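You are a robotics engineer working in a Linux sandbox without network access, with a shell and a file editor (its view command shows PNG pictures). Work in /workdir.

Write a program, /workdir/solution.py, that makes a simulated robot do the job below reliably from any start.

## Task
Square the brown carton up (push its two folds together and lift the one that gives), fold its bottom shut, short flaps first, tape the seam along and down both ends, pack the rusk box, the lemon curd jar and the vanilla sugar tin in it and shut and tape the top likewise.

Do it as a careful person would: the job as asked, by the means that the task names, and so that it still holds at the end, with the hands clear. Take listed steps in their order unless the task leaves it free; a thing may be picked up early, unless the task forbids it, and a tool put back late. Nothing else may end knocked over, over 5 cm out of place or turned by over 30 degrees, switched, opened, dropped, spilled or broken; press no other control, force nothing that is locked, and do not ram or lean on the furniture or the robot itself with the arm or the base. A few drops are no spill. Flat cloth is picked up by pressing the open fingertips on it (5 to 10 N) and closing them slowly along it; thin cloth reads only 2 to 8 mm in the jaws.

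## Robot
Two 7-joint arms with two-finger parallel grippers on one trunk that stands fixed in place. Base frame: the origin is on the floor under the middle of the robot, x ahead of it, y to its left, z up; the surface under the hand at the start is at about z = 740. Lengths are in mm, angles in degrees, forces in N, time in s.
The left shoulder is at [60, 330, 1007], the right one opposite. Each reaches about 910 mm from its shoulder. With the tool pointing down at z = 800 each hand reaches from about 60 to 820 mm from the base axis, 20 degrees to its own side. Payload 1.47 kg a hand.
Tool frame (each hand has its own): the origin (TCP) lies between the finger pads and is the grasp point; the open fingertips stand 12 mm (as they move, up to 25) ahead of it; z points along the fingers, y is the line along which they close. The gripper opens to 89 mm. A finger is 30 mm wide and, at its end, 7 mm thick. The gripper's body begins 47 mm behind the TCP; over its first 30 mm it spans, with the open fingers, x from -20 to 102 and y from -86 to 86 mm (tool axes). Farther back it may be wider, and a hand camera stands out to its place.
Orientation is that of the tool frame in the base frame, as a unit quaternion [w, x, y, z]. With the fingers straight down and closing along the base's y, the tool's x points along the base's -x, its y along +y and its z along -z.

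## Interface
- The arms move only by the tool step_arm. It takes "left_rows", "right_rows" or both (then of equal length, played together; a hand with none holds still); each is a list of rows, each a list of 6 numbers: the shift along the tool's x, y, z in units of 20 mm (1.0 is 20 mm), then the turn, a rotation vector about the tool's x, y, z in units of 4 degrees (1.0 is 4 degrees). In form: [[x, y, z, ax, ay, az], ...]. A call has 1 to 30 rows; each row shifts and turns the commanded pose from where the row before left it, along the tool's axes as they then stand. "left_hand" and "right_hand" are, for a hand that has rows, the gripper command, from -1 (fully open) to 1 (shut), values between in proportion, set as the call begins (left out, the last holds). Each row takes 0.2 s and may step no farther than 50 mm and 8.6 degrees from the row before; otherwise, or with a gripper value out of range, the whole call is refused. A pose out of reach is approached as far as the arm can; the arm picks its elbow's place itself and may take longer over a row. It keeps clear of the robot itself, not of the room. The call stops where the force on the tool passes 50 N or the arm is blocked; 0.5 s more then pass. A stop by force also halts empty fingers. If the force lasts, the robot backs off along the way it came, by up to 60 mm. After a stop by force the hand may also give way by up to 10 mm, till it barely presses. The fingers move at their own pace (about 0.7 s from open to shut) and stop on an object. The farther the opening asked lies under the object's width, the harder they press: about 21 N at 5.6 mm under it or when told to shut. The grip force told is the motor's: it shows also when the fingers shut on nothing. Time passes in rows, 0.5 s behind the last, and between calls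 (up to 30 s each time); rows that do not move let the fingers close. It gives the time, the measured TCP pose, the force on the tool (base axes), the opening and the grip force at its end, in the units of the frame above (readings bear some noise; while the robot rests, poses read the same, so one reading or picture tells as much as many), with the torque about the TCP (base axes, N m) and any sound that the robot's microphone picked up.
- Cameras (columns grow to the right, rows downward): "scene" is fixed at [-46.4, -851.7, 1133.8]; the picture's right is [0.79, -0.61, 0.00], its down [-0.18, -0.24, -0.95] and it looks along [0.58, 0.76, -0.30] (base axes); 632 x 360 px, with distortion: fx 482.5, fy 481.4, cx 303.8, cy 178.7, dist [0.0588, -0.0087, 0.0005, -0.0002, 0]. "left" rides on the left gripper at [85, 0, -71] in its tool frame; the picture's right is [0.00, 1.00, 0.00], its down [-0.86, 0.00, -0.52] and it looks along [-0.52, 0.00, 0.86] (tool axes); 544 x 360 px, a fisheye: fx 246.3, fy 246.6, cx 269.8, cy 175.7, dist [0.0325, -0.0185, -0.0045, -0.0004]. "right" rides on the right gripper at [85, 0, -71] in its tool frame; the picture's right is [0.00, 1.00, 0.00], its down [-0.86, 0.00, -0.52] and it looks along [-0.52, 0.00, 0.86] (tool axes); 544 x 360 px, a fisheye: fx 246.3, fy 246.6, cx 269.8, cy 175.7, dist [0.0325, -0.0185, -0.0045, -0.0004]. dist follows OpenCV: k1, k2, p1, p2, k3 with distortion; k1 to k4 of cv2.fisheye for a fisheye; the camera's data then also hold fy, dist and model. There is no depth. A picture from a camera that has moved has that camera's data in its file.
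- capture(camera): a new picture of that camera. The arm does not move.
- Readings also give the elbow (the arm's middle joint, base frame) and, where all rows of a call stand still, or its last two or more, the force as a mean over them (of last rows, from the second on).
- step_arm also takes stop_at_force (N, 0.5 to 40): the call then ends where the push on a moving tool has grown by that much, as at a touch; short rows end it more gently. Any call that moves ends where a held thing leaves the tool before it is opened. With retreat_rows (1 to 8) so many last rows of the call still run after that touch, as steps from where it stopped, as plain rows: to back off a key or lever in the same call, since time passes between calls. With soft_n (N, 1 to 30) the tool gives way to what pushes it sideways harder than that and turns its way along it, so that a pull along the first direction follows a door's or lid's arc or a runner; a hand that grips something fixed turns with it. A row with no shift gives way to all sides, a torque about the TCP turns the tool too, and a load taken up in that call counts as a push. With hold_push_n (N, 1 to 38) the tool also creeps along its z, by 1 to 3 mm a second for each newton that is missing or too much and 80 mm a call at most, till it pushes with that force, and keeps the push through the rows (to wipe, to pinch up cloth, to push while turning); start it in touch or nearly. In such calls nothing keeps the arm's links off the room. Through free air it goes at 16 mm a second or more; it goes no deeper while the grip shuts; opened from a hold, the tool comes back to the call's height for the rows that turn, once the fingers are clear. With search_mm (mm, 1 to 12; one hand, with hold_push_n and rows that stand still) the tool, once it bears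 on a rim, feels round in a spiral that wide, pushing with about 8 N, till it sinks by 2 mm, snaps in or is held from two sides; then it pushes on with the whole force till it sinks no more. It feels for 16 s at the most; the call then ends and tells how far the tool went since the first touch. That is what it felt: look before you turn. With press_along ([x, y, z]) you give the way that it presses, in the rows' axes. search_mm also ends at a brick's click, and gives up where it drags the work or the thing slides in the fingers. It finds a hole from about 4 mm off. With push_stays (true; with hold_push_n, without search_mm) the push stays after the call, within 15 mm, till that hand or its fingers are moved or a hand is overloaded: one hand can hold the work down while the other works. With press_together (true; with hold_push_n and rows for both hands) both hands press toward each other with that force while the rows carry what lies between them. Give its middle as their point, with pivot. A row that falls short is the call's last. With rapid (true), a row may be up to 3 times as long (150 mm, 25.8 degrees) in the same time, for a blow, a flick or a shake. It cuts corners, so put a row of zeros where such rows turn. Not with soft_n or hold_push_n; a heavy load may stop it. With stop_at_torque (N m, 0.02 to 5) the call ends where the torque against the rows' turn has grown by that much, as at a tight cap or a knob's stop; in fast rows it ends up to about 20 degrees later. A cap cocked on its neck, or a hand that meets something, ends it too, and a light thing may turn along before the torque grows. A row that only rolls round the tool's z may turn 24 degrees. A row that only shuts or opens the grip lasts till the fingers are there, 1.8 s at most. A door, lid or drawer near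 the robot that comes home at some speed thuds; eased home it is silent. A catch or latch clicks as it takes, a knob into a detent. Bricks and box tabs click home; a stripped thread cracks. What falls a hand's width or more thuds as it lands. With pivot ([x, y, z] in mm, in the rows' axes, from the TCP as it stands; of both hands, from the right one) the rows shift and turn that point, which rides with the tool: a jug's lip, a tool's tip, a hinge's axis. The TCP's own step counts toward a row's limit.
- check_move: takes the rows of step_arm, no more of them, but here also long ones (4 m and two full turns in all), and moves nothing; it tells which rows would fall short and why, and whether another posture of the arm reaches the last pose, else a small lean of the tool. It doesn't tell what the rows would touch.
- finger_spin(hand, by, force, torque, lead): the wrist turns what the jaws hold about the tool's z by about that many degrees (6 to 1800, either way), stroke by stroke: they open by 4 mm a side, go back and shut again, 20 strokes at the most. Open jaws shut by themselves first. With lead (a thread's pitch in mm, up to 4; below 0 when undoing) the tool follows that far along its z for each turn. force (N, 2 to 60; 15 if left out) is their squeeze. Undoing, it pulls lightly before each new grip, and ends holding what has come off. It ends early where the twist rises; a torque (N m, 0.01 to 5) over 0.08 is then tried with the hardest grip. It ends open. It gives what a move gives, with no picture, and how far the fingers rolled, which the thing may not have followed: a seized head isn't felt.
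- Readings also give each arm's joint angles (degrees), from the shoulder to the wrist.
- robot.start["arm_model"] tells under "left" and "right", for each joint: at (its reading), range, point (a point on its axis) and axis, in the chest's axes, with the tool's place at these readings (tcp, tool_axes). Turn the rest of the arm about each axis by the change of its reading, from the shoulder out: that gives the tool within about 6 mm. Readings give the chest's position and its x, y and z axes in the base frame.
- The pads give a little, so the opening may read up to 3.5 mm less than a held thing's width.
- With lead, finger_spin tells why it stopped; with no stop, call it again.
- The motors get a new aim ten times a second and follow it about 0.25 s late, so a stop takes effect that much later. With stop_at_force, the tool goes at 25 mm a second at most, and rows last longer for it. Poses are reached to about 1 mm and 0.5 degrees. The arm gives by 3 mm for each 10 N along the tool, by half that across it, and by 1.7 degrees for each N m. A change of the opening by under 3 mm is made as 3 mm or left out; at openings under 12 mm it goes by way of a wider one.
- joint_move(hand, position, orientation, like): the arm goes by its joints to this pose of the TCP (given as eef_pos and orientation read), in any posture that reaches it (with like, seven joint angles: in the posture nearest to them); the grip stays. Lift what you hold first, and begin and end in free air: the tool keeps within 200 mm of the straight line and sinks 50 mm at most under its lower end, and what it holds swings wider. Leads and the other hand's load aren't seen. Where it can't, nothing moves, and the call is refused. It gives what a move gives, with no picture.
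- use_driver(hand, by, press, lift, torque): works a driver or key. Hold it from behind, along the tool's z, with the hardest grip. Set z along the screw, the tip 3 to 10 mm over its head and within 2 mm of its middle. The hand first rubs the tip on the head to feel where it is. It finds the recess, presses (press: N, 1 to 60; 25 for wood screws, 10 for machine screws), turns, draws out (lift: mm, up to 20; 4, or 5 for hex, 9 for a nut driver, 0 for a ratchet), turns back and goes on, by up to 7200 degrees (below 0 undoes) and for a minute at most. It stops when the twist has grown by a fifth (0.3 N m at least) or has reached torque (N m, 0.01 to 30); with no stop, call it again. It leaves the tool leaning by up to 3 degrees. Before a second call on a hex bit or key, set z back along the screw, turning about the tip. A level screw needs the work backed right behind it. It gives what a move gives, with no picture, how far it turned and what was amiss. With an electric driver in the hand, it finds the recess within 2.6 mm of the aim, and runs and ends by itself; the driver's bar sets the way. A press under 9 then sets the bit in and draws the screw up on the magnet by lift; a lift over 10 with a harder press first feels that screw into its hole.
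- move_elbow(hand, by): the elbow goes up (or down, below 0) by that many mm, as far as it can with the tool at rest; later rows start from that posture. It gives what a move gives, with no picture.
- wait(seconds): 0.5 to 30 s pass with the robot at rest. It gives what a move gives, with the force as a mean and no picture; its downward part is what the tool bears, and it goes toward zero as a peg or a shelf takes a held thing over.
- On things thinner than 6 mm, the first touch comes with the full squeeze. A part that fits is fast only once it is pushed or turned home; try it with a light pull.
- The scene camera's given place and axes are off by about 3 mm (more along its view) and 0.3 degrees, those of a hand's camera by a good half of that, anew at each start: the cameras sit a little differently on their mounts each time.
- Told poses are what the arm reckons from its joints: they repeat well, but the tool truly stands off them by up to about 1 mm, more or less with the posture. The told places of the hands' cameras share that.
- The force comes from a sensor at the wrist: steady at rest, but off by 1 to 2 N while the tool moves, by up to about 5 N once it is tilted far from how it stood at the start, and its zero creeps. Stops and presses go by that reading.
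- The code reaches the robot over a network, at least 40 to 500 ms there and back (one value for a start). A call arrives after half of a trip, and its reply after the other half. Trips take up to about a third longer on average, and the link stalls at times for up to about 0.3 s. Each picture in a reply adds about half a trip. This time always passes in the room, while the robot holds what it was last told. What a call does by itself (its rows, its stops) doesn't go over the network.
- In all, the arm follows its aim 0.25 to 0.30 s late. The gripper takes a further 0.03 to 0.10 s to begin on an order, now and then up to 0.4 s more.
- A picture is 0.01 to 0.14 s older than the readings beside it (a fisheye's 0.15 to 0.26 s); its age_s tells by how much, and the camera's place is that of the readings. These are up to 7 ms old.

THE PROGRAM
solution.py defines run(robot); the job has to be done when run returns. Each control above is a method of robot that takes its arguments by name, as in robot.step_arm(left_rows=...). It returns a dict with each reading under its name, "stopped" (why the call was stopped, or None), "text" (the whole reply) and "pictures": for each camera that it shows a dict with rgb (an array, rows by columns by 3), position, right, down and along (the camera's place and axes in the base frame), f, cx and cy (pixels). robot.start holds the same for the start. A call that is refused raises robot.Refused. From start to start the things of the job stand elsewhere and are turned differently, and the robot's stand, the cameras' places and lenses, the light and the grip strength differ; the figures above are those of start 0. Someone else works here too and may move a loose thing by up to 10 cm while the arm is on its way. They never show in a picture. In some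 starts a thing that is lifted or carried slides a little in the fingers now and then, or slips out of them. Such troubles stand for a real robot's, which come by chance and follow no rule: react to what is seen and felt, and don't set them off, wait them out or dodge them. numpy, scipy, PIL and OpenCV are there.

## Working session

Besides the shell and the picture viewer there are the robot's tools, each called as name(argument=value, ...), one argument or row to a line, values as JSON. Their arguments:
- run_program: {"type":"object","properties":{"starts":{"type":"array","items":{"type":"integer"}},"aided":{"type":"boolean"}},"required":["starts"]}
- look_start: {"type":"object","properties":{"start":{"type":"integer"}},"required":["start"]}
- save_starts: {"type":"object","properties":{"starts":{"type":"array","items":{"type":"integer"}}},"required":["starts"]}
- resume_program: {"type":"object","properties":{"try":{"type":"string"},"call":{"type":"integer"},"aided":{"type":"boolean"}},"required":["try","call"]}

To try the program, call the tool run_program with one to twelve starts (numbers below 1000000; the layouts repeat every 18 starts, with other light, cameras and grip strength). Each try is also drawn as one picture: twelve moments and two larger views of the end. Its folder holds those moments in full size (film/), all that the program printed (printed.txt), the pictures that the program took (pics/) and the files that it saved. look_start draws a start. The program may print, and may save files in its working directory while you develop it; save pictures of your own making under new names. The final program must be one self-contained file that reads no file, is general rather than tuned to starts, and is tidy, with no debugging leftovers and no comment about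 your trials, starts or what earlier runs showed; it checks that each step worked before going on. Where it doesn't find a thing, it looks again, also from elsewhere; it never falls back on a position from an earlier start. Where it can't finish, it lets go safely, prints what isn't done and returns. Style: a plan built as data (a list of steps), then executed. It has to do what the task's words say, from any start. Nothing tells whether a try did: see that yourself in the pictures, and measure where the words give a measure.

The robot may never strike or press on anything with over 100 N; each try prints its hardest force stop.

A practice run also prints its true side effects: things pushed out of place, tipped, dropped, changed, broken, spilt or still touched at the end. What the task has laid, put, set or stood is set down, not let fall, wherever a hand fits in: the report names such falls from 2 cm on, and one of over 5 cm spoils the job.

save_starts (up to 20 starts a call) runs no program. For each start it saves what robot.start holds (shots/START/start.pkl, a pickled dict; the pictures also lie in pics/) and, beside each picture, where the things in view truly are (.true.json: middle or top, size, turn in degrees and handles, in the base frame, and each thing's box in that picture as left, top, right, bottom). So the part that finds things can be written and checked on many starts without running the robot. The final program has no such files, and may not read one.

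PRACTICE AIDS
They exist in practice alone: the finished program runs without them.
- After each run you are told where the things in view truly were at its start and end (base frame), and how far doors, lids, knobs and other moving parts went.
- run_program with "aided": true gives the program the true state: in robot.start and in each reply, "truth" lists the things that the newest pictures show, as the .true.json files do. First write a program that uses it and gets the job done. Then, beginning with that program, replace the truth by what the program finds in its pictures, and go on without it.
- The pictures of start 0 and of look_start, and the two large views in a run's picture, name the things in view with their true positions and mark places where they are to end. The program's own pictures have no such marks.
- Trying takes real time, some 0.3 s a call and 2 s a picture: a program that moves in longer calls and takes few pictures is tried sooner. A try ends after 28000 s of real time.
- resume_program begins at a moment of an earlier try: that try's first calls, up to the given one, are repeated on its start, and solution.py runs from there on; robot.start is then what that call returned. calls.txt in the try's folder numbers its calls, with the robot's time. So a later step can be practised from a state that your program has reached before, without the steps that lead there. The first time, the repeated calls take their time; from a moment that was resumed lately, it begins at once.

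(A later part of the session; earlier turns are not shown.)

```bash
cd /workdir && sed -n 300,600p src/d_job.py; cat src/e_plan.py; cat dev.py; cat build.sh lg.sh
```

```text
        self.find_box(state)
        start, goal = self.box, frame(*(self.spot + offset), TABLE + height, WORK_YAW)
        self.carry(goal @ turn(X, -90), box_corners(*EXTENT[state]), contact, {'left': left, 'right': right})
        self.box = goal
        try:
            self.find_box(result)
        except Trouble:
            self.box = start
            raise

    # ---- flaps

    def fold_short_flaps(self, peak):
        rig = self.rig
        F = self.find_box('open', 'shorts in').pose

        def tips(angles, off=0.):
            return {hand: [F @ on_flap(downward(np.zeros(3), 90 - 90 * side, np.interp(a, [110, 150], [15, 6]), 90 - 90 * side),
                                       np.array([side * HALF_U, 0, SHORT_HINGE]), side * X, a,
                                       np.interp(a, [110, 165], [52, 42]), off) for a in angles]
                    for hand, side in SIDE.items()}
        start = tips([0], 14)
        rig.travel(F[2, 3] + ON_FLAPS + 45, start['left'][0], start['right'][0], grips={'left': 0, 'right': 0})
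        rig.move(**tips([0, *steps(0, peak, 8), *[peak] * SET_ROWS, *steps(peak, 55, 10)]), speed=9)
        rig.move(**{hand: shift(F[:3, :3] @ [side * 45, 0, 80]) @ rig.aim[hand] for hand, side in SIDE.items()}, speed=20)
        angles = self.find_box('shorts in', 'open').figures
        require(min(angles.get(side, 0) for side in HANDS) > 48, 'a short flap is not folded in')

    def fold_long_flaps(self):
        rig = self.rig
        fit = self.find_box('shorts in', *['ajar', 'shut'] * self.folded)
        F, clear = fit.pose, fit.pose[2, 3] + ON_FLAPS + 45
        near_angle, far_angle = (fit.figures.get('long', 88) + side * fit.figures.get('uneven', 0) for side in (-1, 1))

        def fork(height):
            T = downward(np.zeros(3), 90, 12, 90)
            return F @ touching(T, [15, 0, tip_length(89)], [0, 48, SHORT_HINGE + height])

        def near_tool(angle):
            return ASIDE @ downward(np.zeros(3), -90, np.interp(angle, [0, 55], [12, 25]), -90)

        def near_face(angle, off=0., radius=47.):
            return F @ on_flap(near_tool(angle), np.array([-45, -HALF_V, LONG_HINGE]), -Y, angle, radius, off)

        def near(angle, bite=0.):
            if angle > 65:
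                return near_face(angle, 0, np.interp(angle, [65, 73], [74, 47]))
            along, outer = Z * cos(angle) + Y * sin(angle), Z * sin(angle) - Y * cos(angle)
            edge = [-45, -HALF_V, LONG_HINGE] + (FLAP - bite * np.interp(angle, [35, 62], [1, 0])) * along + CARD * outer
            return F @ touching(near_tool(angle), [0, 6, tip_length(0)], edge)

        def far(angle, off=0.):
            T = downward(np.zeros(3), 90, np.interp(angle, [0, 70], [12, 25]), 90)
            return F @ on_flap(T, np.array([88, HALF_V, LONG_HINGE]), Y, angle, np.interp(angle, [40, 90], [60, 55]), off)

        if fit.name == 'shorts in':
            rig.travel(clear, near(near_angle, -20), fork(50), grips={'left': 0, 'right': 89})
            free = rig.force('left')
            rig.move(near(near_angle, -3), fork(-5), speed=6, rest=1)
            bite = self.feel('left', near(near_angle), -Z, 2., 6, free)
            self.folded = True
            rig.move(left=[near(a, bite) for a in (*steps(near_angle, 65, 5), *steps(65, 73, 2), *steps(73, 90, 5))]
                     + [self.holder(-45, -42, -15)], speed=7, rest=2)
            require((rig.force('left') - free)[2] > 5, 'the first long flap did not go down')
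            rig.move(right=fork(40), speed=10)
            rig.travel(clear, right=far(far_angle, 25), grips={'right': 0})
            rig.move(right=[far(a) for a in (far_angle, *steps(far_angle, 90, 8))] + [far(90, -8)], speed=9)
        else:
            angles = [min(near_angle, far_angle) - 5, *steps(min(near_angle, far_angle) - 5, 90, 6)]
            rig.travel(clear, near_face(angles[0], 20), far(angles[0], 20), grips={'left': 0, 'right': 0})
            rig.move([near_face(a) for a in angles] + [self.holder(-45, -42, -15)], [far(a) for a in angles] + [far(90, -8)], speed=7)
        self.hold = self.holder(35, -6, -11, 30)
        rig.move(left=[self.holder(-45, -42, -2), self.holder(35, -6, 0, 30), self.hold], speed=6, rest=1)
        rig.move(right=shift(F[:3, :3] @ [30, 30, 70]) @ rig.aim['right'], speed=12)

    def holder(self, u, v, height, lean=25.):
        """The left hand with its fingertips' lower edge that high above the shut flaps."""
        T = ASIDE @ downward(np.zeros(3), -90, lean, -90)
        return self.box @ touching(T, [15, 6, tip_length(0)], [u, v, ON_BOTTOM + height])

    def spread_long_flaps(self):
        """Bends the long top flaps outward, which makes room for the hand."""
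        if self.find_box('open', 'spread').name == 'open':
            self.bend_long_flaps(0, -97, -40)
        self.folded = False
        self.find_box('spread')

    def raise_long_flaps(self):
        """Bends them back until they stand about upright, but not in the short flaps' way."""
        for peak in (4, 16, 28, 36):
            angle = self.find_box('spread', 'open').figures['long']
            if -16 < angle < 4:
                return
            if angle < 0:
                self.bend_long_flaps(angle + 5, peak, -18)
            else:
                self.bend_long_flaps(angle, -20 - peak / 2, 0)
        raise Trouble('the long flaps do not stand upright')

    def bend_long_flaps(self, first, peak, last):
        """Pushes both long flaps at once from the first angle to the peak, and lets them spring back to the last."""
        rig, F = self.rig, self.box

        def tip(side, angle, off):
            T = (ASIDE if side < 0 else np.eye(4)) @ downward(np.zeros(3), 0, 15, 90 * side)
            hinge = np.array([-25, side * HALF_V, LONG_HINGE])
            if peak < first:
                return on_flap(T, hinge, side * Y, angle, 62, off, inside=True)
            edge = hinge + FLAP * (Z * cos(angle) - side * Y * sin(angle)) + side * (CARD + off) * Y
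            return touching(T, [0, 12.5 * side, tip_length(0) - 16], edge)

        def tips(angles, off=0.):
            return {hand: [F @ tip(side, a, off) for a in angles] for hand, side in SIDE.items()}
        start = tips([first], 9 if peak < first else 22)
        for hand in ('right', 'left'):
            rig.travel(F[2, 3] + ON_FLAPS + 45, **{hand: start[hand][0]}, grips={hand: 0})
        rig.move(**tips([first, *steps(first, peak, 8), *[peak] * SET_ROWS, *steps(peak, last, 10)]), speed=9)
        rig.move(**{hand: raised(rig.aim[hand], 70) for hand in HANDS}, speed=20)

    # ---- taping

    def roller(self, u, height, tilt, v=0.):
        """The hand that holds the roller at u and that high above the shut flaps, the handle tilted ahead.

        Beside the seam the gun leans back over it, which keeps the wrist in reach."""
        gun = pose(np.zeros(3), Y, -Z * cos(tilt) - X * sin(tilt))
        return self.box @ shift(u, v, ON_BOTTOM + height) @ turn(X, v / 8) @ gun @ self.in_hand

    def lay_tape(self):
        rig = self.rig
        self.find_box('held shut')
        self.pick_gun()
        wall, top = END + ROLLER, ROLLER
        rig.move(right=self.gun_swing() + [self.roller(150, 30, 10, 72), self.roller(-50, 30, 10, 72),
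                                           self.roller(-wall - 30, 20, 12, 20)], speed=24, swing=5)
        rig.move(left=self.hold, right=self.roller(-wall - 14, -FIRST_LEG, 8), speed=12, rest=2)
        rig.settle('right')
        self.check_grip()
        free = rig.force('right')
        start = -wall + self.feel('right', self.roller(-wall, -FIRST_LEG, 8), X, 2., WALL_PUSH, free, 1.5)
        rig.move(right=[self.roller(start, 19, 8), self.roller(-END + 8, 19, 10), self.roller(-END + 10, 9, 10)], speed=4)
        level = top - self.feel('right', self.roller(-END + 12, top, 10), -Z, 4., SEAM_PUSH, free)
        rig.move(left=[raised(self.hold, 18), self.holder(-20, -68, 8, 32), self.holder(-20, -68, -10, 32)], speed=10)
        rig.move(right=[self.roller(20, level, 25), self.roller(END - 10, level - 2, 52)], speed=7, swing=3)
        rig.move(right=[self.roller(wall, level - 2, 52), self.roller(wall + 5, level - 6, 52), self.roller(wall + 4, -22, 52)],
                 speed=3)
        finish = wall - self.feel('right', self.roller(wall, -22, 52), -X, 2., WALL_PUSH, free, 1.5)
        rig.move(right=self.roller(finish, -LAST_LEG, 52), speed=4, rest=2)
        for tilt in (38, 33):
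            rig.move(right=self.roller(finish, -LAST_LEG, tilt), swing=2, rest=2)

    def leave_tape(self):
        rig = self.rig
        wall = END + ROLLER
        rig.move(right=[self.roller(wall + 40, -LAST_LEG, 36), self.roller(wall + 60, 0, 20)], speed=8, swing=4, rest=2)
        rig.move(left=[self.holder(-20, -68, 10, 32), self.holder(-150, -66, 110)], speed=20)
        self.put_gun_down()

    def check_tape(self):
        F = self.find_box('shut').pose
        seen = {0: self.eyes.last}
        tools = {hand: self.eyes.above(at(F, side * 270, 0, ON_BOTTOM), yaw_of(F) + 90, 200) for hand, side in SIDE.items()}
        self.rig.travel(F[2, 3] + ON_BOTTOM + 110, **tools)
        seen.update({side: self.eyes.look(hand) for hand, side in SIDE.items()})
        for end, where in ((0, 'along the seam'), (-1, 'down the left end'), (1, 'down the right end')):
            require(seen[end].find(TAPE[end], F, 0, 0).score > TAPE[end].least, f'there is no tape {where}')

    # ---- packing

    def inside(self, name):
        """Where the last look into the carton shows the good, if it does."""
        u, v, floor, heading, _ = PLACES[name]
        fit = self.eyes.last.find(WARES[name], self.box @ frame(u, v, floor, heading), 170, WARES[name].swing)
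        u, v, _ = at(inv(self.box), fit.pose[:3, 3])
        return fit.pose if fit.score > 0.8 * WARES[name].least and abs(u) < HALF_U and abs(v) < HALF_V else None

    def find_good(self, name):
        hands = sorted(HANDS, key=lambda hand: abs(self.goods[name][1, 3] + 60 - SHOULDER[hand][1]))
        self.withdraw(hands[1])
        fit = self.eyes.follow(hands[0], [WARES[name]], self.goods[name])
        if not fit:
            self.withdraw(hands[0])
            fit = self.eyes.search(hands, [WARES[name]], BOARD, 0)
        if gap(found(fit, name).pose, self.goods[name])[0] > 12:
            self.moved.add(name)
        self.goods[name] = fit.pose

    def choose_grip(self, name, hand, grip, place):
        """The cost of taking the good with that hand, and the good's frame turned the best way for it."""
        good = self.goods[name]
        others = [T for other, T in self.goods.items() if other != name and other not in self.packed]

        def cost(T):
            fingers = at(T, [[0, 44, 0], [0, -44, 0]])
            room = min([50] + [np.linalg.norm(p - other[:3, 3]) for p in fingers for other in others])
            body = at(inv(self.box) @ T @ grip, HAND_BALLS[:, :3])
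            spare = np.linalg.norm(np.maximum(abs(body) - [END, FACE + 60, ON_FLAPS], 0), axis=1) - HAND_BALLS[:, 3]
            room = min(room, spare.min() + 25)
            return (max(-40, *(strain(hand, P @ grip) for P in (T, raised(T, 150), raised(place, 150))))
                    + 2 * (50 - room) + max(0, at(T, 130, 0, 0)[0] - 600) / 3 + gap(T, place)[1] / 30)
        turns = np.arange(0, 360, 15 if name in LIDS else 180)
        return min(((cost(T), T) for T in (good @ turn(Z, yaw) for yaw in turns)), key=lambda option: option[0])

    def reach_for(self, name, grip, place):
        """Brings a hand over a good that stands outside the carton. Tells which hand, and the good's frame."""
        rig, clear = self.rig, self.box[2, 3] + ON_FLAPS + 70
        hand = min(HANDS, key=lambda hand: self.choose_grip(name, hand, grip, place)[0])
        self.withdraw('right' if hand == 'left' else 'left')
        T = self.choose_grip(name, hand, grip, place)[1]
        rig.travel(clear, **{hand: raised(T @ grip, 85)}, grips={hand: GOODS[name][1] + 20})
        fit = self.eyes.look(hand).find(WARES[name], self.goods[name], 18, min(12, WARES[name].swing))
        require(fit.score > 0.8 * WARES[name].least, f'the {name} is no longer where it was')
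        T, self.goods[name] = fit.pose @ inv(self.goods[name]) @ T, fit.pose
        if name in self.moved:
            T[2, 3] = self.feel_level(hand, name, T @ grip)
        return hand, T

    def feel_level(self, hand, name, tool):
        """Touches the top of a good to tell whether it stands on the board or on the table."""
        rig, (_, width, height) = self.rig, GOODS[name]
        corner = SHUT_TIP[(SHUT_TIP @ tool[2, :3]).argmin()] * [1, 0, 1]
        probe = touching(tool, corner, [*self.goods[name][:2, 3], BOARD + height])
        rig.grip(**{hand: 0})
        rig.move(**{hand: raised(probe, 8)}, speed=15)
        on_board = rig.move(**{hand: raised(probe, -5)}, speed=1, stop_at_force=2)
        rig.move(**{hand: raised(probe, 30)}, speed=15)
        rig.grip(**{hand: width + 20})
        return BOARD if on_board else TABLE

    def pack(self, name):
        rig = self.rig
        F = self.find_box('spread').pose
        u, v, floor, heading, lean = PLACES[name]
        place, width = F @ frame(u, v, floor, heading), GOODS[name][1]
        grip = downward([0 if name in LIDS else 4, 0, 28], 0, lean, 0) @ shift(0, 0, -16)
        fallen = self.inside(name)
        if fallen is None:
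            self.find_good(name)
            hand, T = self.reach_for(name, grip, place)
            rig.move(**{hand: raised(T @ grip, 35)}, speed=20)
        else:
            hand, T = 'right', fallen @ turn(Z, 180 * (gap(fallen, place)[1] > 90))
            self.withdraw('left')
            rig.travel(F[2, 3] + ON_FLAPS + 65, right=raised(T @ grip, 150), grips={hand: width + 12})
        require(not rig.move(**{hand: T @ grip}, speed=5, stop_at_force=6), f'the fingers do not get round the {name}')
        rig.take(hand, width - 1, width - 9, name)
        try:
            rig.travel(F[2, 3] + ON_FLAPS + 65, **{hand: raised(place @ grip, 150)}, speed=25)
            rig.move(**{hand: raised(place @ grip, 25)}, speed=12)
            rig.move(**{hand: raised(place @ grip, -8)}, speed=3, stop_at_force=3)
        finally:
            self.goods[name] = frame(*rig.aim[hand][:2, 3], BOARD, 0)
            self.moved.add(name)
        rig.release(hand, width + 6)
        rig.move(**{hand: raised(rig.aim[hand], 160)}, speed=15)
        self.find_box('spread')
        require(self.inside(name) is not None, f'the {name} is not seen in the carton')
        self.packed.add(name)

    # ---- when a step has gone wrong

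    def let_go(self):
        """Sets down what the hands hold and takes them out of the way."""
        rig = self.rig
        rig.settle(*HANDS)
        if 'right' not in rig.holds and self.in_hand is not None:
            self.gun, self.in_hand = frame(*at(rig.aim['right'] @ inv(self.in_hand), HUB)[:2], GUN_LEVEL, 0) @ shift(-HUB), None
        free = [hand for hand in HANDS if hand not in rig.holds]
        if free:
            backed = {hand: rig.aim[hand] @ shift(0, 0, -15) for hand in free}
            rig.move(**{hand: [T, in_reach(hand, raised(T, max(0, 1000 - T[2, 3])))] for hand, T in backed.items()}, speed=20)
        for hand in list(rig.holds):
            if self.in_hand is not None:
                rig.move(right=raised(rig.aim[hand], max(0, self.roller(0, 40, 10)[2, 3] - rig.aim[hand][2, 3])), speed=15)
                self.put_gun_down()
                continue
            rig.move(**{hand: raised(rig.aim[hand], TABLE + 30 - rig.aim[hand][2, 3])}, speed=5, stop_at_force=4)
            rig.release(hand, rig.width(hand) + 12)
            rig.move(**{hand: raised(rig.aim[hand], 1000 - rig.aim[hand][2, 3])}, speed=20)
        for hand in HANDS:
            self.withdraw(hand)


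def found(fit, name):
    require(fit, f'the {name} is nowhere to be seen')
    return fit


def box_corners(near, far, low, high):
    return np.array(list(itertools.product((-END, END), (near, far), (low, high))))


# ---------------------------------------------------------------- the plan

# A step: what it is for, the method that does it, its arguments, and the step to go on from if it fails.
Step = collections.namedtuple('Step', 'what action arguments fallback', defaults=((), 0))
TRIES = 5


def shut_and_tape(side, short_peak):
    return [
        Step(f'fold the short {side} flaps', Job.fold_short_flaps, (short_peak,)),
        Step('have the tape gun at hand', Job.park_gun),
        Step(f'fold the long {side} flaps', Job.fold_long_flaps),
        Step(f'tape the {side} seam and both ends', Job.lay_tape, fallback=-2),
        Step('put the tape gun down', Job.leave_tape, fallback=1),
        Step('have the tape gun out of the way', Job.park_gun),
        Step(f'check the tape on the {side}', Job.check_tape, fallback=-4)]


PLAN = [
    Step('find the things', Job.survey),
    Step('move the tape gun out of the way', Job.park_gun),
    Step('slide the flat carton to where there is room', Job.slide_flat),
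    Step('square the carton up', Job.square_up, fallback=-1),
    Step('stand the carton bottom up', Job.roll, ('squared', 'open', ON_FLAPS, (0, 0), (0, 38), (31, 52), (32, 45))),
    *shut_and_tape('bottom', 145),
    Step('lay the carton on its side', Job.roll, ('shut', 'on its side', FACE, (40, -10), (-38, 0), (36, 47), (32, 20))),
    Step('stand the carton on its bottom', Job.roll, ('on its side', 'open', ON_BOTTOM, (0, 0), (-29, 38), (49, 50), (38, 50))),
    Step('spread the long top flaps', Job.spread_long_flaps),
    *[Step(f'pack the {name}', Job.pack, (name,)) for name in GOODS],
    Step('raise the long top flaps', Job.raise_long_flaps),
    *shut_and_tape('top', 122),
    Step('put the tape gun back', Job.return_gun),
    Step('take the hands clear', Job.withdraw, HANDS)]


def execute(job, plan, refusal, index=0):
    """Works through the steps. Returns those that are left undone."""
    failures = collections.Counter()
    while index < len(plan):
        step = plan[index]
        try:
            step.action(job, *step.arguments)
            index += 1
        except (Trouble, refusal) as trouble:
            print(f'Could not {step.what}: {trouble}.')
            failures[index] += 1
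            for _ in range(3):
                try:
                    job.let_go()
                    break
                except (Trouble, refusal) as further:
                    print(f'While letting go: {further}.')
            if failures[index] >= TRIES:
                return plan[index:]
            index += step.fallback
    return []


def run(robot):
    undone = execute(Job(robot), PLAN, robot.Refused)
    print('Not done: ' + '; '.join(step.what for step in undone) + '.' if undone else 'The carton is packed, shut and taped.')
"""dev wrapper: builds job.py from src/, truth-driven eyes, logging, resume at step boundaries"""
import sys,os,pickle,json,time,importlib.util
sys.path.insert(0,'/workdir')
import numpy as np
import job as J
from job import *
np.set_printoptions(precision=1,suppress=True,linewidth=200)
def tdict(t):
    if isinstance(t,dict): t=t.get('things',t)
    return {x['name'].replace('brown carton ',''):x for x in (t or [])}
def brief(T):
    c=T.get('brown carton')
    return (f"{c['centre']} {c['yaw']} {c['tilt']} " if c else '')+' '.join(f"{''.join(w[0] for w in k.split()) if 'bottom' not in k else k[0]+'Bf'}={x['now']:.0f}" for k,x in sorted(T.items()) if 'now' in x)
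class Counter:
    def __init__(s,robot): s.r=robot;s.n=0;s.start=robot.start;s.Refused=robot.Refused;s.last=None;s.moved=0;s.shots=[];s.tag='';s.w={}
    def __getattr__(s,k):
        f=getattr(s.r,k)
        def g(**a):
            r=f(**a);s.n+=1;s.last=r;s.w.update({h:r[h+'_width'] for h in HANDS if h+'_width' in r})
            if k=='capture':
                s.shots=s.shots[-1:];s.shots.append(dict(tool={h:(r[h+'_eef_pos'],r[h+'_orientation']) for h in HANDS if h+'_eef_pos' in r},n=s.n,tag=s.tag,cam=a['camera'],pic={**r['pictures'][a['camera']],'w':s.w.get(a['camera'],0)},truth=r.get('truth')))
                pickle.dump(s.shots[-1],open(f'shot_{s.n:03d}.pkl','wb'))
            elif k not in('check_move','wait'):
                s.moved=s.n
                hs=[h for h in HANDS if h+'_rows' in a or a.get('hand')==h]
                print(f"  #{s.n} t{r['clock']:.0f} {k[:4]}{len(a.get(hs[0]+'_rows',[])) if hs else ''}",*[f"{h[0]}:{np.array(r[h+'_eef_pos']).round().astype(int)} F{np.array(r[h+'_force'])} w{r[h+'_width']:.0f} q{np.array(r[h+'_joint angles']).round().astype(int)}".replace('  ',' ').replace('  ',' ') for h in hs],(r['stopped'] or '')[:90],*[l for l in r['text'].split('\n') if 'sound' in l.lower()])
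            return r
        return g
def true_pose(name,T,fit):
    if name in GOODS: c=T.get(name);return c and frame(*c['centre'][:2],c['centre'][2]-GOODS[name][2]/2,c['yaw'])
    if 'gun' in name: c=T.get('red tape gun');return c and frame(*c['centre'][:2],GUN_LEVEL,c['yaw'])@shift(141.5,-50.5*(-1 if 'up' in name else 1),0)
    c=T.get('brown carton')
    if not c or name=='tape': return None
    F=frame(*c['centre'][:2],fit.pose[2,3],-97+wrap(c['yaw']+97,180))
    return min((F@shift(0,d,0) for d in (76.6,-76.6)),key=lambda A:gap(A,fit.pose)[0]) if 45<c['tilt']<135 else F
def spy(R):
    find=J.View.find
    def logged(s,sought,guess,reach,swing):
        t0=time.process_time();f=find(s,sought,guess,reach,swing);T=tdict(R.shots[-1]['truth']);true=true_pose(f.name,T,f);e=''
        if true is not None: e=f"err {np.r_[at(inv(true),f.pose[:3,3])[:2],0 if f.name in LIDS else wrap(yaw_of(f.pose)-yaw_of(true),180 if f.name in GOODS else 360)]}"
        fl=' '.join(w for w in brief(T).split() if '=' in w and (w.startswith('lw') or w[1:3]==('Bf' if f.pose[2,3]>830 else 'tf'))) if f.name in CARTON and f.figures else ''
        print(f"   SEE#{R.shots[-1]['n']} {f.name} {f.score:.2f} {f.pose[:3,3].round().astype(int)} {yaw_of(f.pose):.0f} {e}",*[f'{k}={v:.0f}' for k,v in f.figures.items()],'|',fl,f'{time.process_time()-t0:.1f}s')
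        with open('finds.pkl','ab') as o: pickle.dump((R.shots[-1]['n'],sought.name,sought.outline.args if hasattr(sought.outline,'args') else (),guess,reach,swing,tuple(f)),o)
        return f
    J.View.find=logged
import clear
TRACE=set()
def watch(job):
    rig=job.rig;play=rig.play
    def logged(paths,grips,**o):
        w={h:grips.get(h,rig.width(h)) for h in HANDS};n=len(next(iter(paths.values())));d=[];g=[];low=[]
        for k in [*range(0,n,2),n-1]:
            T={h:paths[h][k] if h in paths else rig.aim[h] for h in HANDS}
            d.append(clear.hands(T['left'],w['left'],T['right'],w['right']))
            if job.in_hand is not None:
                G=at(T['right']@inv(job.in_hand),clear.GUN)
                g.append(clear.tree(int(w['left']/5)*5).query(at(inv(T['left']),G))[0].min())
        if min(d)<25 or (g and min(g)<25): print(f'   ! hands {min(d):.0f} at row {2*np.argmin(d)}/{n}',f'gun-left {min(g):.0f} at {2*np.argmin(g)}' if g else '')
        r=play(paths,grips,**o)
        if rig.robot.step in TRACE:
            rig.robot.capture(camera='scene');print('      >',brief(tdict(rig.robot.last.get('truth'))))
        return r
    rig.play=logged
def session(robot,plan=None,resume=None,stop=None,most=6):
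    """resume=(run, k): k-th executed step of that run"""
    out=sys.stdout;sys.stdout=open('log.txt','w',buffering=1)
    try: _session(robot,plan or J.PLAN,resume,stop,most)
    finally:
        sys.stdout=out;L=open('log.txt').read().split('\n')
        print([l for l in L if l.startswith('==')][-1][:90],*[l[:130] for l in L if l.startswith(('Could','While'))],sep='\n')
class Stop(Exception): pass
def _session(robot,plan,resume,stop,most):
    R=Counter(robot);job=J.Job(R);first=0;saved=[];watch(job);spy(R);fails=[0]
    if resume:
        saved=pickle.load(open(f'/workdir/runs/{resume[0]}/states.pkl','rb'))[:resume[1]+1]
        first,n,aim,holds,state=pickle.loads(saved.pop());R.n=R.moved=n;job.rig.aim=aim;job.rig.holds=holds;job.__dict__.update(state)
    def wrapped(i,st):
        def act(job,*a):
            saved.append(pickle.dumps((i,R.moved,job.rig.aim,job.rig.holds,{k:v for k,v in job.__dict__.items() if k not in('rig','eyes')})))
            pickle.dump(saved,open('states.pkl','wb'));R.step=i;R.tag=f'{i} {st.action.__name__}'
            print(f'== step {i} k{len(saved)-1} (resume call {R.moved})',st.what)
            if i==stop or fails[0]>=most: raise Stop
            try: st.action(job,*a)
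            except Trouble as e:
                fails[0]+=1;print('TROUBLE',e,'|',[x.lineno for x in __import__('traceback').extract_tb(e.__traceback__)][1:],job.rig.reading['text'][-150:].replace('\n',' '));R.tag='trouble'
                for c in('scene','right'): R.capture(camera=c);T=tdict(R.last.get('truth'));print('   TRUE',brief(T),*[f"{k}:{T[k]['centre']}{T[k]['yaw']},{T[k].get('tilt')}" for k in(*GOODS,'red tape gun') if k in T])
                raise
        return st._replace(action=act)
    try: print('== end; undone',len(J.execute(job,[wrapped(i,st) for i,st in enumerate(plan)],robot.Refused,first)))
    except Stop: pass
#!/bin/sh
cd /workdir && cat src/[a-z]_*.py > job.py && python -c "import job"
#!/bin/bash
# lg.sh run_start K0 K1 [q] : log of executed steps k0..k1
f=$(ls -d /workdir/runs/$1*|head -1)/log.txt
if [ -n "$4" ]; then sed -n "/== step [0-9]* k$2 /,/== step [0-9]* k$3 /p" $f | sed 's/  */ /g; s/\[ /[/g' | cut -c1-200; else sed -n "/== step [0-9]* k$2 /,/== step [0-9]* k$3 /p" $f | sed 's/q\[[^]]*\]//g; s/stopped in row/S/; s/\.0,/,/g; s/  */ /g; s/\[ /[/g; s/ t[0-9]* step/ s/' | cut -c1-150; fi
```

```bash
cd /workdir && ./lg.sh 058_start16 7 12 q | head -120
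```

```text
== step 7 k7 (resume call 91) fold the long bottom flaps
 SEE#95 shorts in 0.58 [430 -294 866] -97 err [1.2 3.3 0.4] left=81 right=83 skew=0 long=-1 uneven=-0 | bBf=0 fBf=0 lBf=78 lw=89 rBf=78 1.7s
 #96 t251 step30 l:[380 -124 1041] F[0.5 0. 0.4] w0 q[29 -2 22 116 17 43 -75] r:[441 -353 1076] F[-0.1 -0.3 0.3] w89 q[10 -15 -11 113 -2 87 6] 
 #97 t254 step13 l:[352 -233 1037] F[0. 0.1 0.2] w0 q[37 11 26 105 1 35 -123] r:[465 -297 976] F[-0.1 -0.1 0.9] w89 q[12 -3 -9 117 2 78 10] 
 #98 t257 step11 l:[351 -234 1022] F[-0.7 0.4 3.8] w0 q[37 12 26 106 0 33 -122] r:[474 -298 942] F[-2.9 -1.7 33.3] w89 q[12 -2 -8 122 1 69 10] 
 #99 t259 step4 l:[352 -235 1020] F[-0.7 0.2 7.6] w0 q[37 12 26 107 0 32 -123] 
 #100 t260 step3 l:[353 -235 1018] F[-0.2 0.7 4.6] w0 q[37 12 26 106 0 32 -122] 
 #101 t262 step3 l:[353 -235 1018] F[-0.6 -0.2 5.1] w0 q[37 12 26 107 0 32 -123] 
 #102 t263 step3 l:[353 -235 1018] F[-0.3 -0.1 5. ] w0 q[37 12 26 107 0 32 -123] 
 #103 t265 step3 l:[353 -235 1017] F[-0.4 0.1 6.1] w0 q[37 12 26 107 0 32 -123] 
 ! hands 21 at row 12/28 
 #104 t271 step28 l:[399 -237 934] F[2.6 -0.2 4.2] w0 q[48 21 11 111 -29 13 -97] 
TROUBLE the first long flap did not go down | [984, 48] turn about the tool's z of: [100.0, -340.0] chest position: [-0.1, 0.1, 1007.0] chest axes: [[1.0, 0.0, 0.0001], [0.0, 1.0, 0.0], [-0.0001, 0.0,
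 TRUE [343.0, -288.0, 866.0] -93.0 90 bBf=-12 btf=-8 bw=93 fBf=-11 ftf=-0 lBf=98 ltf=-0 lw=87 rBf=97 rtf=-0 rw=87 rusk box:[511.0, -62.0, 770.0]-149.0,0 lemon curd jar:[478.0, 22.0, 772.0]-152.0,0 van
 TRUE [343.0, -288.0, 866.0] -93.0 90 bBf=-12 btf=-8 bw=93 fBf=-11 ftf=-0 lBf=98 ltf=-0 lw=87 rBf=97 rtf=-0 rw=87 rusk box:[511.0, -62.0, 770.0]-149.0,0 lemon curd jar:[478.0, 22.0, 772.0]-152.0,0 van
Could not fold the long bottom flaps: the first long flap did not go down.
 #107 t274 step5 l:[392 -230 997] F[0. 0. 0.3] w0 q[44 14 16 111 -22 21 -103] r:[469 -299 1000] F[0. 0.1 0.3] w89 q[12 -3 -8 113 2 81 10] 
 #108 t280 step26 l:[397 501 1027] F[0. -0.3 0.2] w0 q[-14 -20 -12 127 -4 72 -24] 
 #109 t283 step8 r:[400 -500 1030] F[0. -0.3 -0.1] w89 q[3 -21 -25 125 -9 75 -18] 
== step 7 k8 (resume call 109) fold the long bottom flaps
 #110 t286 step11 r:[365 -286 1192] F[-0.3 -0.8 -0.7] w89 q[8 -39 2 117 -2 88 16] 
 SEE#112 shorts in 0.60 [433 -293 866] -84 err [3.8 4.5 0.2] left=76 right=86 skew=3 long=-4 uneven=-0 | bBf=-6 fBf=-1 lBf=78 lw=87 rBf=86 1.4s
 SEE#112 ajar 0.33 [458 -215 866] -86 err [-71.9 37.6 -2.1] long=55 uneven=-5 skew=-1 | bBf=-6 fBf=-1 lBf=78 lw=87 rBf=86 0.7s
 SEE#112 shut 0.41 [435 -294 866] -83 err [4.6 6.6 1.4] skew=1 | bBf=-6 fBf=-1 lBf=78 lw=87 rBf=86 0.5s
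 #113 t297 step27 l:[338 -253 1032] F[0.2 -0.2 0.5] w0 q[44 13 23 102 -14 36 -97] r:[469 -291 976] F[-0.1 -0.1 0.5] w89 q[8 -2 -3 116 0 78 0] 
 #114 t300 step11 l:[340 -251 1019] F[-0.1 0. 0.3] w0 q[44 14 23 104 -14 34 -97] r:[468 -290 922] F[-0.2 -0.6 3.2] w89 q[8 1 -3 122 0 69 0] 
 #115 t302 step4 l:[340 -252 1016] F[-0.1 0.6 3. ] w0 q[44 14 22 105 -14 33 -96] 
 #116 t304 step3 l:[340 -252 1016] F[-0.3 1.6 4.9] w0 q[44 14 22 105 -14 33 -96] 
 #117 t305 step3 l:[340 -252 1015] F[-0.4 2.3 6.2] w0 q[44 14 22 105 -14 32 -96] 
 ! hands 21 at row 12/28 
 #118 t312 step28 l:[389 -245 944] F[-0.3 3.3 13.8] w0 q[53 21 9 107 -44 23 -70] 
 #119 t314 step5 r:[468 -289 966] F[-0.2 -0.1 0.4] w89 q[8 -2 -2 117 0 76 0] 
 #120 t316 step9 r:[568 -367 998] F[-0.2 -0.5 0.4] w0 q[2 17 -7 89 0 86 -10] 
 #121 t322 step23 r:[474 -377 946] F[-3.1 1.3 14.4] w0 q[2 11 -7 106 -3 88 -10] 
 #122 t327 step21 l:[432 -320 945] F[0.3 3.9 9.3] w0 q[58 37 7 83 -47 32 -70] 
 #123 t329 step7 r:[506 -404 1010] F[-0.6 -0.3 1. ] w0 q[0 16 -8 88 -4 100 -14] 
== step 8 k9 (resume call 123) tape the bottom seam and both ends
 #124 t332 step10 r:[386 -369 1130] F[-0.4 -0.7 -1.2] w0 q[3 -40 -8 128 -3 77 -10] 
 SEE#126 held shut 0.39 [431 -300 866] -90 err [-1.9 4.4 -0.3] skew=-6 | bBf=90 fBf=85 lBf=90 lw=92 rBf=90 0.3s
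 #127 t338 step14 r:[590 -683 993] F[-0.1 -0.7 -0.6] w0 q[-13 27 -31 83 26 65 -55] 
 SEE#129 tape gun 0.84 [847 -693 770] 5 | 0.1s
 SEE#129 upturned tape gun 0.62 [841 -631 770] 5 | 0.1s
 #130 t343 step10 r:[648 -678 784] F[-1.2 -1.1 -2.2] w44 q[-29 43 -7 97 92 32 -118] 
 #131 t346 step12 r:[647 -678 768] F[-1.6 -0.4 -0.2] w44 q[-29 45 -7 96 92 31 -118] stopped in row 10 (right hand): the force on the tool changed by as much as was asked; the
 #132 t348 step1 r:[648 -678 769] F[-2.6 -1.3 1. ] w22 q[-29 45 -7 96 92 31 -119] 
 #135 t352 step5 r:[649 -678 804] F[-1.6 -0.7 -6.6] w22 q[-28 40 -8 98 88 32 -114] 
 ! hands 66 at row 36/42 gun-left 18 at 32
 #136 t360 step30 r:[469 -407 1144] F[-0.8 0.4 -2.6] w22 q[7 28 -30 53 10 137 -24] 
 #137 t363 step12 r:[441 -153 1136] F[-0.7 0.5 -2.3] w22 q[26 24 -21 61 28 134 12] 
 #138 t366 step9 l:[430 -322 944] F[-0.8 1.1 11.5] w0 q[58 37 7 83 -46 31 -70] r:[430 -154 1056] F[-1. 0.9 -2.2] w22 q[30 21 -20 79 22 122 10] 
 #141 t370 step8 r:[431 -170 1060] F[-1.5 3.9 -2. ] w22 q[31 21 -24 79 22 124 7] 
 #142 t372 step4 r:[430 -174 1060] F[-1.5 6. -2.3] w22 q[31 21 -24 80 22 123 6] 
 #143 t374 step3 r:[430 -176 1060] F[-1.2 6.9 -1.8] w22 q[31 21 -24 80 22 123 5] 
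 ! hands 43 at row 0/28 gun-left 21 at 26
 #144 t380 step28 r:[430 -199 1128] F[-1.3 1.1 0.7] w22 q[26 22 -24 67 23 135 6] 
 ! hands 44 at row 0/3 gun-left 20 at 0
 #145 t382 step3 r:[430 -201 1127] F[-1.2 1. 0.1] w22 q[26 22 -24 67 22 135 6] 
 ! hands 43 at row 0/3 gun-left 21 at 0
 #146 t383 step3 r:[430 -201 1126] F[-0.9 0.7 4.7] w22 q[26 22 -24 68 22 135 6] 
 ! hands 43 at row 0/3 gun-left 21 at 0
 #147 t384 step3 r:[430 -201 1126] F[-1.1 0.8 8.8] w22 q[26 22 -24 68 22 135 6] 
 ! hands 40 at row 0/13 gun-left 16 at 4
 #148 t388 step13 l:[363 -271 944] F[-1.7 4.8 11.3] w0 q[60 22 6 105 -56 24 -61] 
 ! hands 73 at row 0/50 gun-left 14 at 16
 #149 t395 step30 r:[429 -406 1111] F[-1.6 2.7 9.7] w22 q[-1 27 -26 65 17 142 -35] 
 #150 t400 step20 r:[427 -532 1072] F[-2.1 2.5 4.8] w22 q[-38 58 16 23 8 161 -38] 
 #151 t402 step18 r:[426 -534 1072] F[-1.7 2. 6. ] w22 q[-39 59 19 23 6 161 -37] 
TROUBLE the right hand fell short by 41 mm and 1 degrees | [1065, 273, 59, 242] out the tool's z of: [200.0, -130.0] chest position: [-0.2, 0.1, 1007.0] chest axes: [[1.0, 0.0, 0.0002], [0.0, 1.0, -0.
 TRUE [348.0, -303.0, 866.0] -90.0 90 bBf=90 btf=-7 bw=88 fBf=90 ftf=2 lBf=90 ltf=-0 lw=92 rBf=90 rw=92 rusk box:[511.0, -62.0, 770.0]-149.0,0 lemon curd jar:[478.0, 22.0, 772.0]-152.0,0 vanilla sugar
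 TRUE [348.0, -303.0, 866.0] -90.0 90 bBf=90 btf=-7 bw=88 fBf=90 ftf=2 lBf=90 ltf=-0 lw=92 rBf=90 rw=92 rusk box:[511.0, -62.0, 770.0]-149.0,0 lemon curd jar:[478.0, 22.0, 772.0]-152.0,0 vanilla sugar
Could not tape the bottom seam and both ends: the right hand fell short by 41 mm and 1 degrees.
 #154 t405 step4 l:[355 -265 990] F[0. -0.1 0.2] w0 q[58 17 10 105 -49 29 -69] 
While letting go: the left hand fell short by 10 mm and 1 degrees.
 #155 t406 step2 l:[347 -260 1002] F[0.2 0. 0.3] w0 q[58 15 10 106 -48 30 -70] 
 #156 t407 step6 r:[426 -534 1074] F[-2.1 2. 3.9] w22 q[-38 61 19 19 7 163 -36] 
While letting go: the right hand fell short by 86 mm and 1 degrees.
 #157 t408 step2 l:[340 -253 1013] F[0.2 0.1 0.3] w0 q[58 13 11 108 -46 31 -70] 
 #158 t409 step6 r:[426 -534 1078] F[-1.9 2. -2.1] w22 q[-41 57 27 26 2 160 -33] 
While letting go: the right hand fell short by 81 mm and 1 degrees.
== step 6 k10 (resume call 158) have the tape gun at hand
 #159 t411 step14 r:[430 -540 1076] F[-1.3 0.8 -2.3] w22 q[-42 57 27 25 0 158 -34] 
TROUBLE the right hand fell short by 230 mm and 70 degrees | [739, 716, 599, 579, 342, 59, 242] tool's z of: [200.0, -130.0] chest position: [-0.1, -0.3, 1007.0] chest axes: [[1.0, -0.0001, 0.0001], [
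 TRUE [345.0, -301.0, 866.0] -90.0 90 bBf=90 btf=-8 bw=88 fBf=90 ftf=2 lBf=90 ltf=-0 lw=92 rBf=90 rw=92 rusk box:[511.0, -62.0, 770.0]-149.0,0 lemon curd jar:[478.0, 22.0, 772.0]-152.0,0 vanilla sugar
 TRUE [345.0, -300.0, 866.0] -90.0 90 bBf=90 btf=-8 bw=88 fBf=90 ftf=2 lBf=90 ltf=-0 lw=92 rBf=90 rw=92 rusk box:[511.0, -62.0, 770.0]-149.0,0 lemon curd jar:[478.0, 22.0, 772.0]-152.0,0 vanilla sugar
Could not have the tape gun at hand: the right hand fell short by 230 mm and 70 degrees.
 #162 t413 step2 l:[332 -247 1025] F[0.1 -0.2 0.4] w0 q[58 10 12 109 -45 32 -71] 
 #163 t414 step6 r:[430 -538 1078] F[-1.7 2.1 -2.7] w22 q[-40 58 26 23 0 159 -34] 
While letting go: the right hand fell short by 81 mm and 1 degrees.
 #164 t415 step2 l:[323 -242 1035] F[0. -0.1 0.5] w0 q[58 8 12 110 -44 33 -72] 
 #165 t416 step6 r:[430 -538 1080] F[-1.6 2. -2.5] w22 q[-40 57 26 23 0 159 -34] 
While letting go: the right hand fell short by 79 mm and 0 degrees.
 #166 t418 step2 l:[315 -236 1047] F[0.1 0. 0.8] w0 q[58 6 13 111 -42 34 -73] 
 #167 t419 step6 r:[428 -538 1082] F[-2.1 2.1 -2.1] w22 q[-42 55 27 27 0 157 -34] 
While letting go: the right hand fell short by 77 mm and 0 degrees.
== step 6 k11 (resume call 167) have the tape gun at hand
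 #168 t421 step14 r:[432 -541 1079] F[-1.5 1.8 -2.7] w22 q[-43 53 27 31 0 153 -34] 
TROUBLE the right hand fell short by 229 mm and 67 degrees | [739, 716, 599, 579, 342, 59, 242] tool's z of: [210.0, -140.0] chest position: [0.2, -0.2, 1007.0] chest axes: [[1.0, 0.0001, -0.0002], [-
 TRUE [345.0, -300.0, 866.0] -90.0 90 bBf=90 bw=88 fBf=90 ftf=2 lBf=90 ltf=-0 lw=92 rBf=90 rtf=-0 rw=92 rusk box:[511.0, -62.0, 770.0]-149.0,0 lemon curd jar:[478.0, 22.0, 772.0]-152.0,0 vanilla sugar
 TRUE [345.0, -300.0, 866.0] -90.0 90 bBf=90 bw=88 fBf=90 ftf=2 lBf=90 ltf=-0 lw=92 rBf=90 rtf=-0 rw=92 rusk box:[511.0, -62.0, 770.0]-149.0,0 lemon curd jar:[478.0, 22.0, 772.0]-152.0,0 vanilla sugar
Could not have the tape gun at hand: the right hand fell short by 229 mm and 67 degrees.
 #171 t423 step2 l:[308 -229 1058] F[0.1 -0.2 0.6] w0 q[58 4 13 112 -41 36 -74] 
 #172 t425 step6 r:[432 -541 1085] F[-1.7 2. -2.8] w22 q[-40 56 25 22 0 158 -34] 
While letting go: the right hand fell short by 74 mm and 0 degrees.
 #173 t426 step2 l:[300 -224 1069] F[0.2 0. 0.4] w0 q[58 2 14 112 -39 37 -75] 
 #174 t428 step5 r:[431 -540 1089] F[-1.6 1.8 -2.5] w22 q[-40 56 25 22 1 158 -34] 
While letting go: the right hand fell short by 70 mm and 0 degrees.
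 #175 t429 step2 l:[292 -218 1080] F[0.1 -0.1 0.6] w0 q[58 0 14 113 -38 38 -75] 
 #176 t431 step5 r:[430 -540 1091] F[-2.7 1.6 -1.2] w22 q[-40 56 24 21 1 159 -34] 
While letting go: the right hand fell short by 68 mm and 0 degrees.
== step 6 k12 (resume call 176) have the tape gun at hand
```

```bash
cd /workdir; ls runs | tail -20; ls *.py
```

```text
051_start3
052_start16
052_start3
052_start6
053_start16
053_start3
054_start16
054_start3
055_start1
055_start16
055_start3
055_start9
056_start1
057_start1
058_start0
058_start16
058_start2
058_start4
058_start5
058_start9
arms.py
cam.py
clear.py
conf.py
core.py
dev.py
devrig.py
dry.py
ed.py
job.py
kin.py
lay.py
montage.py
shots.py
solution.py
sw.py
viz.py
vt.py
```

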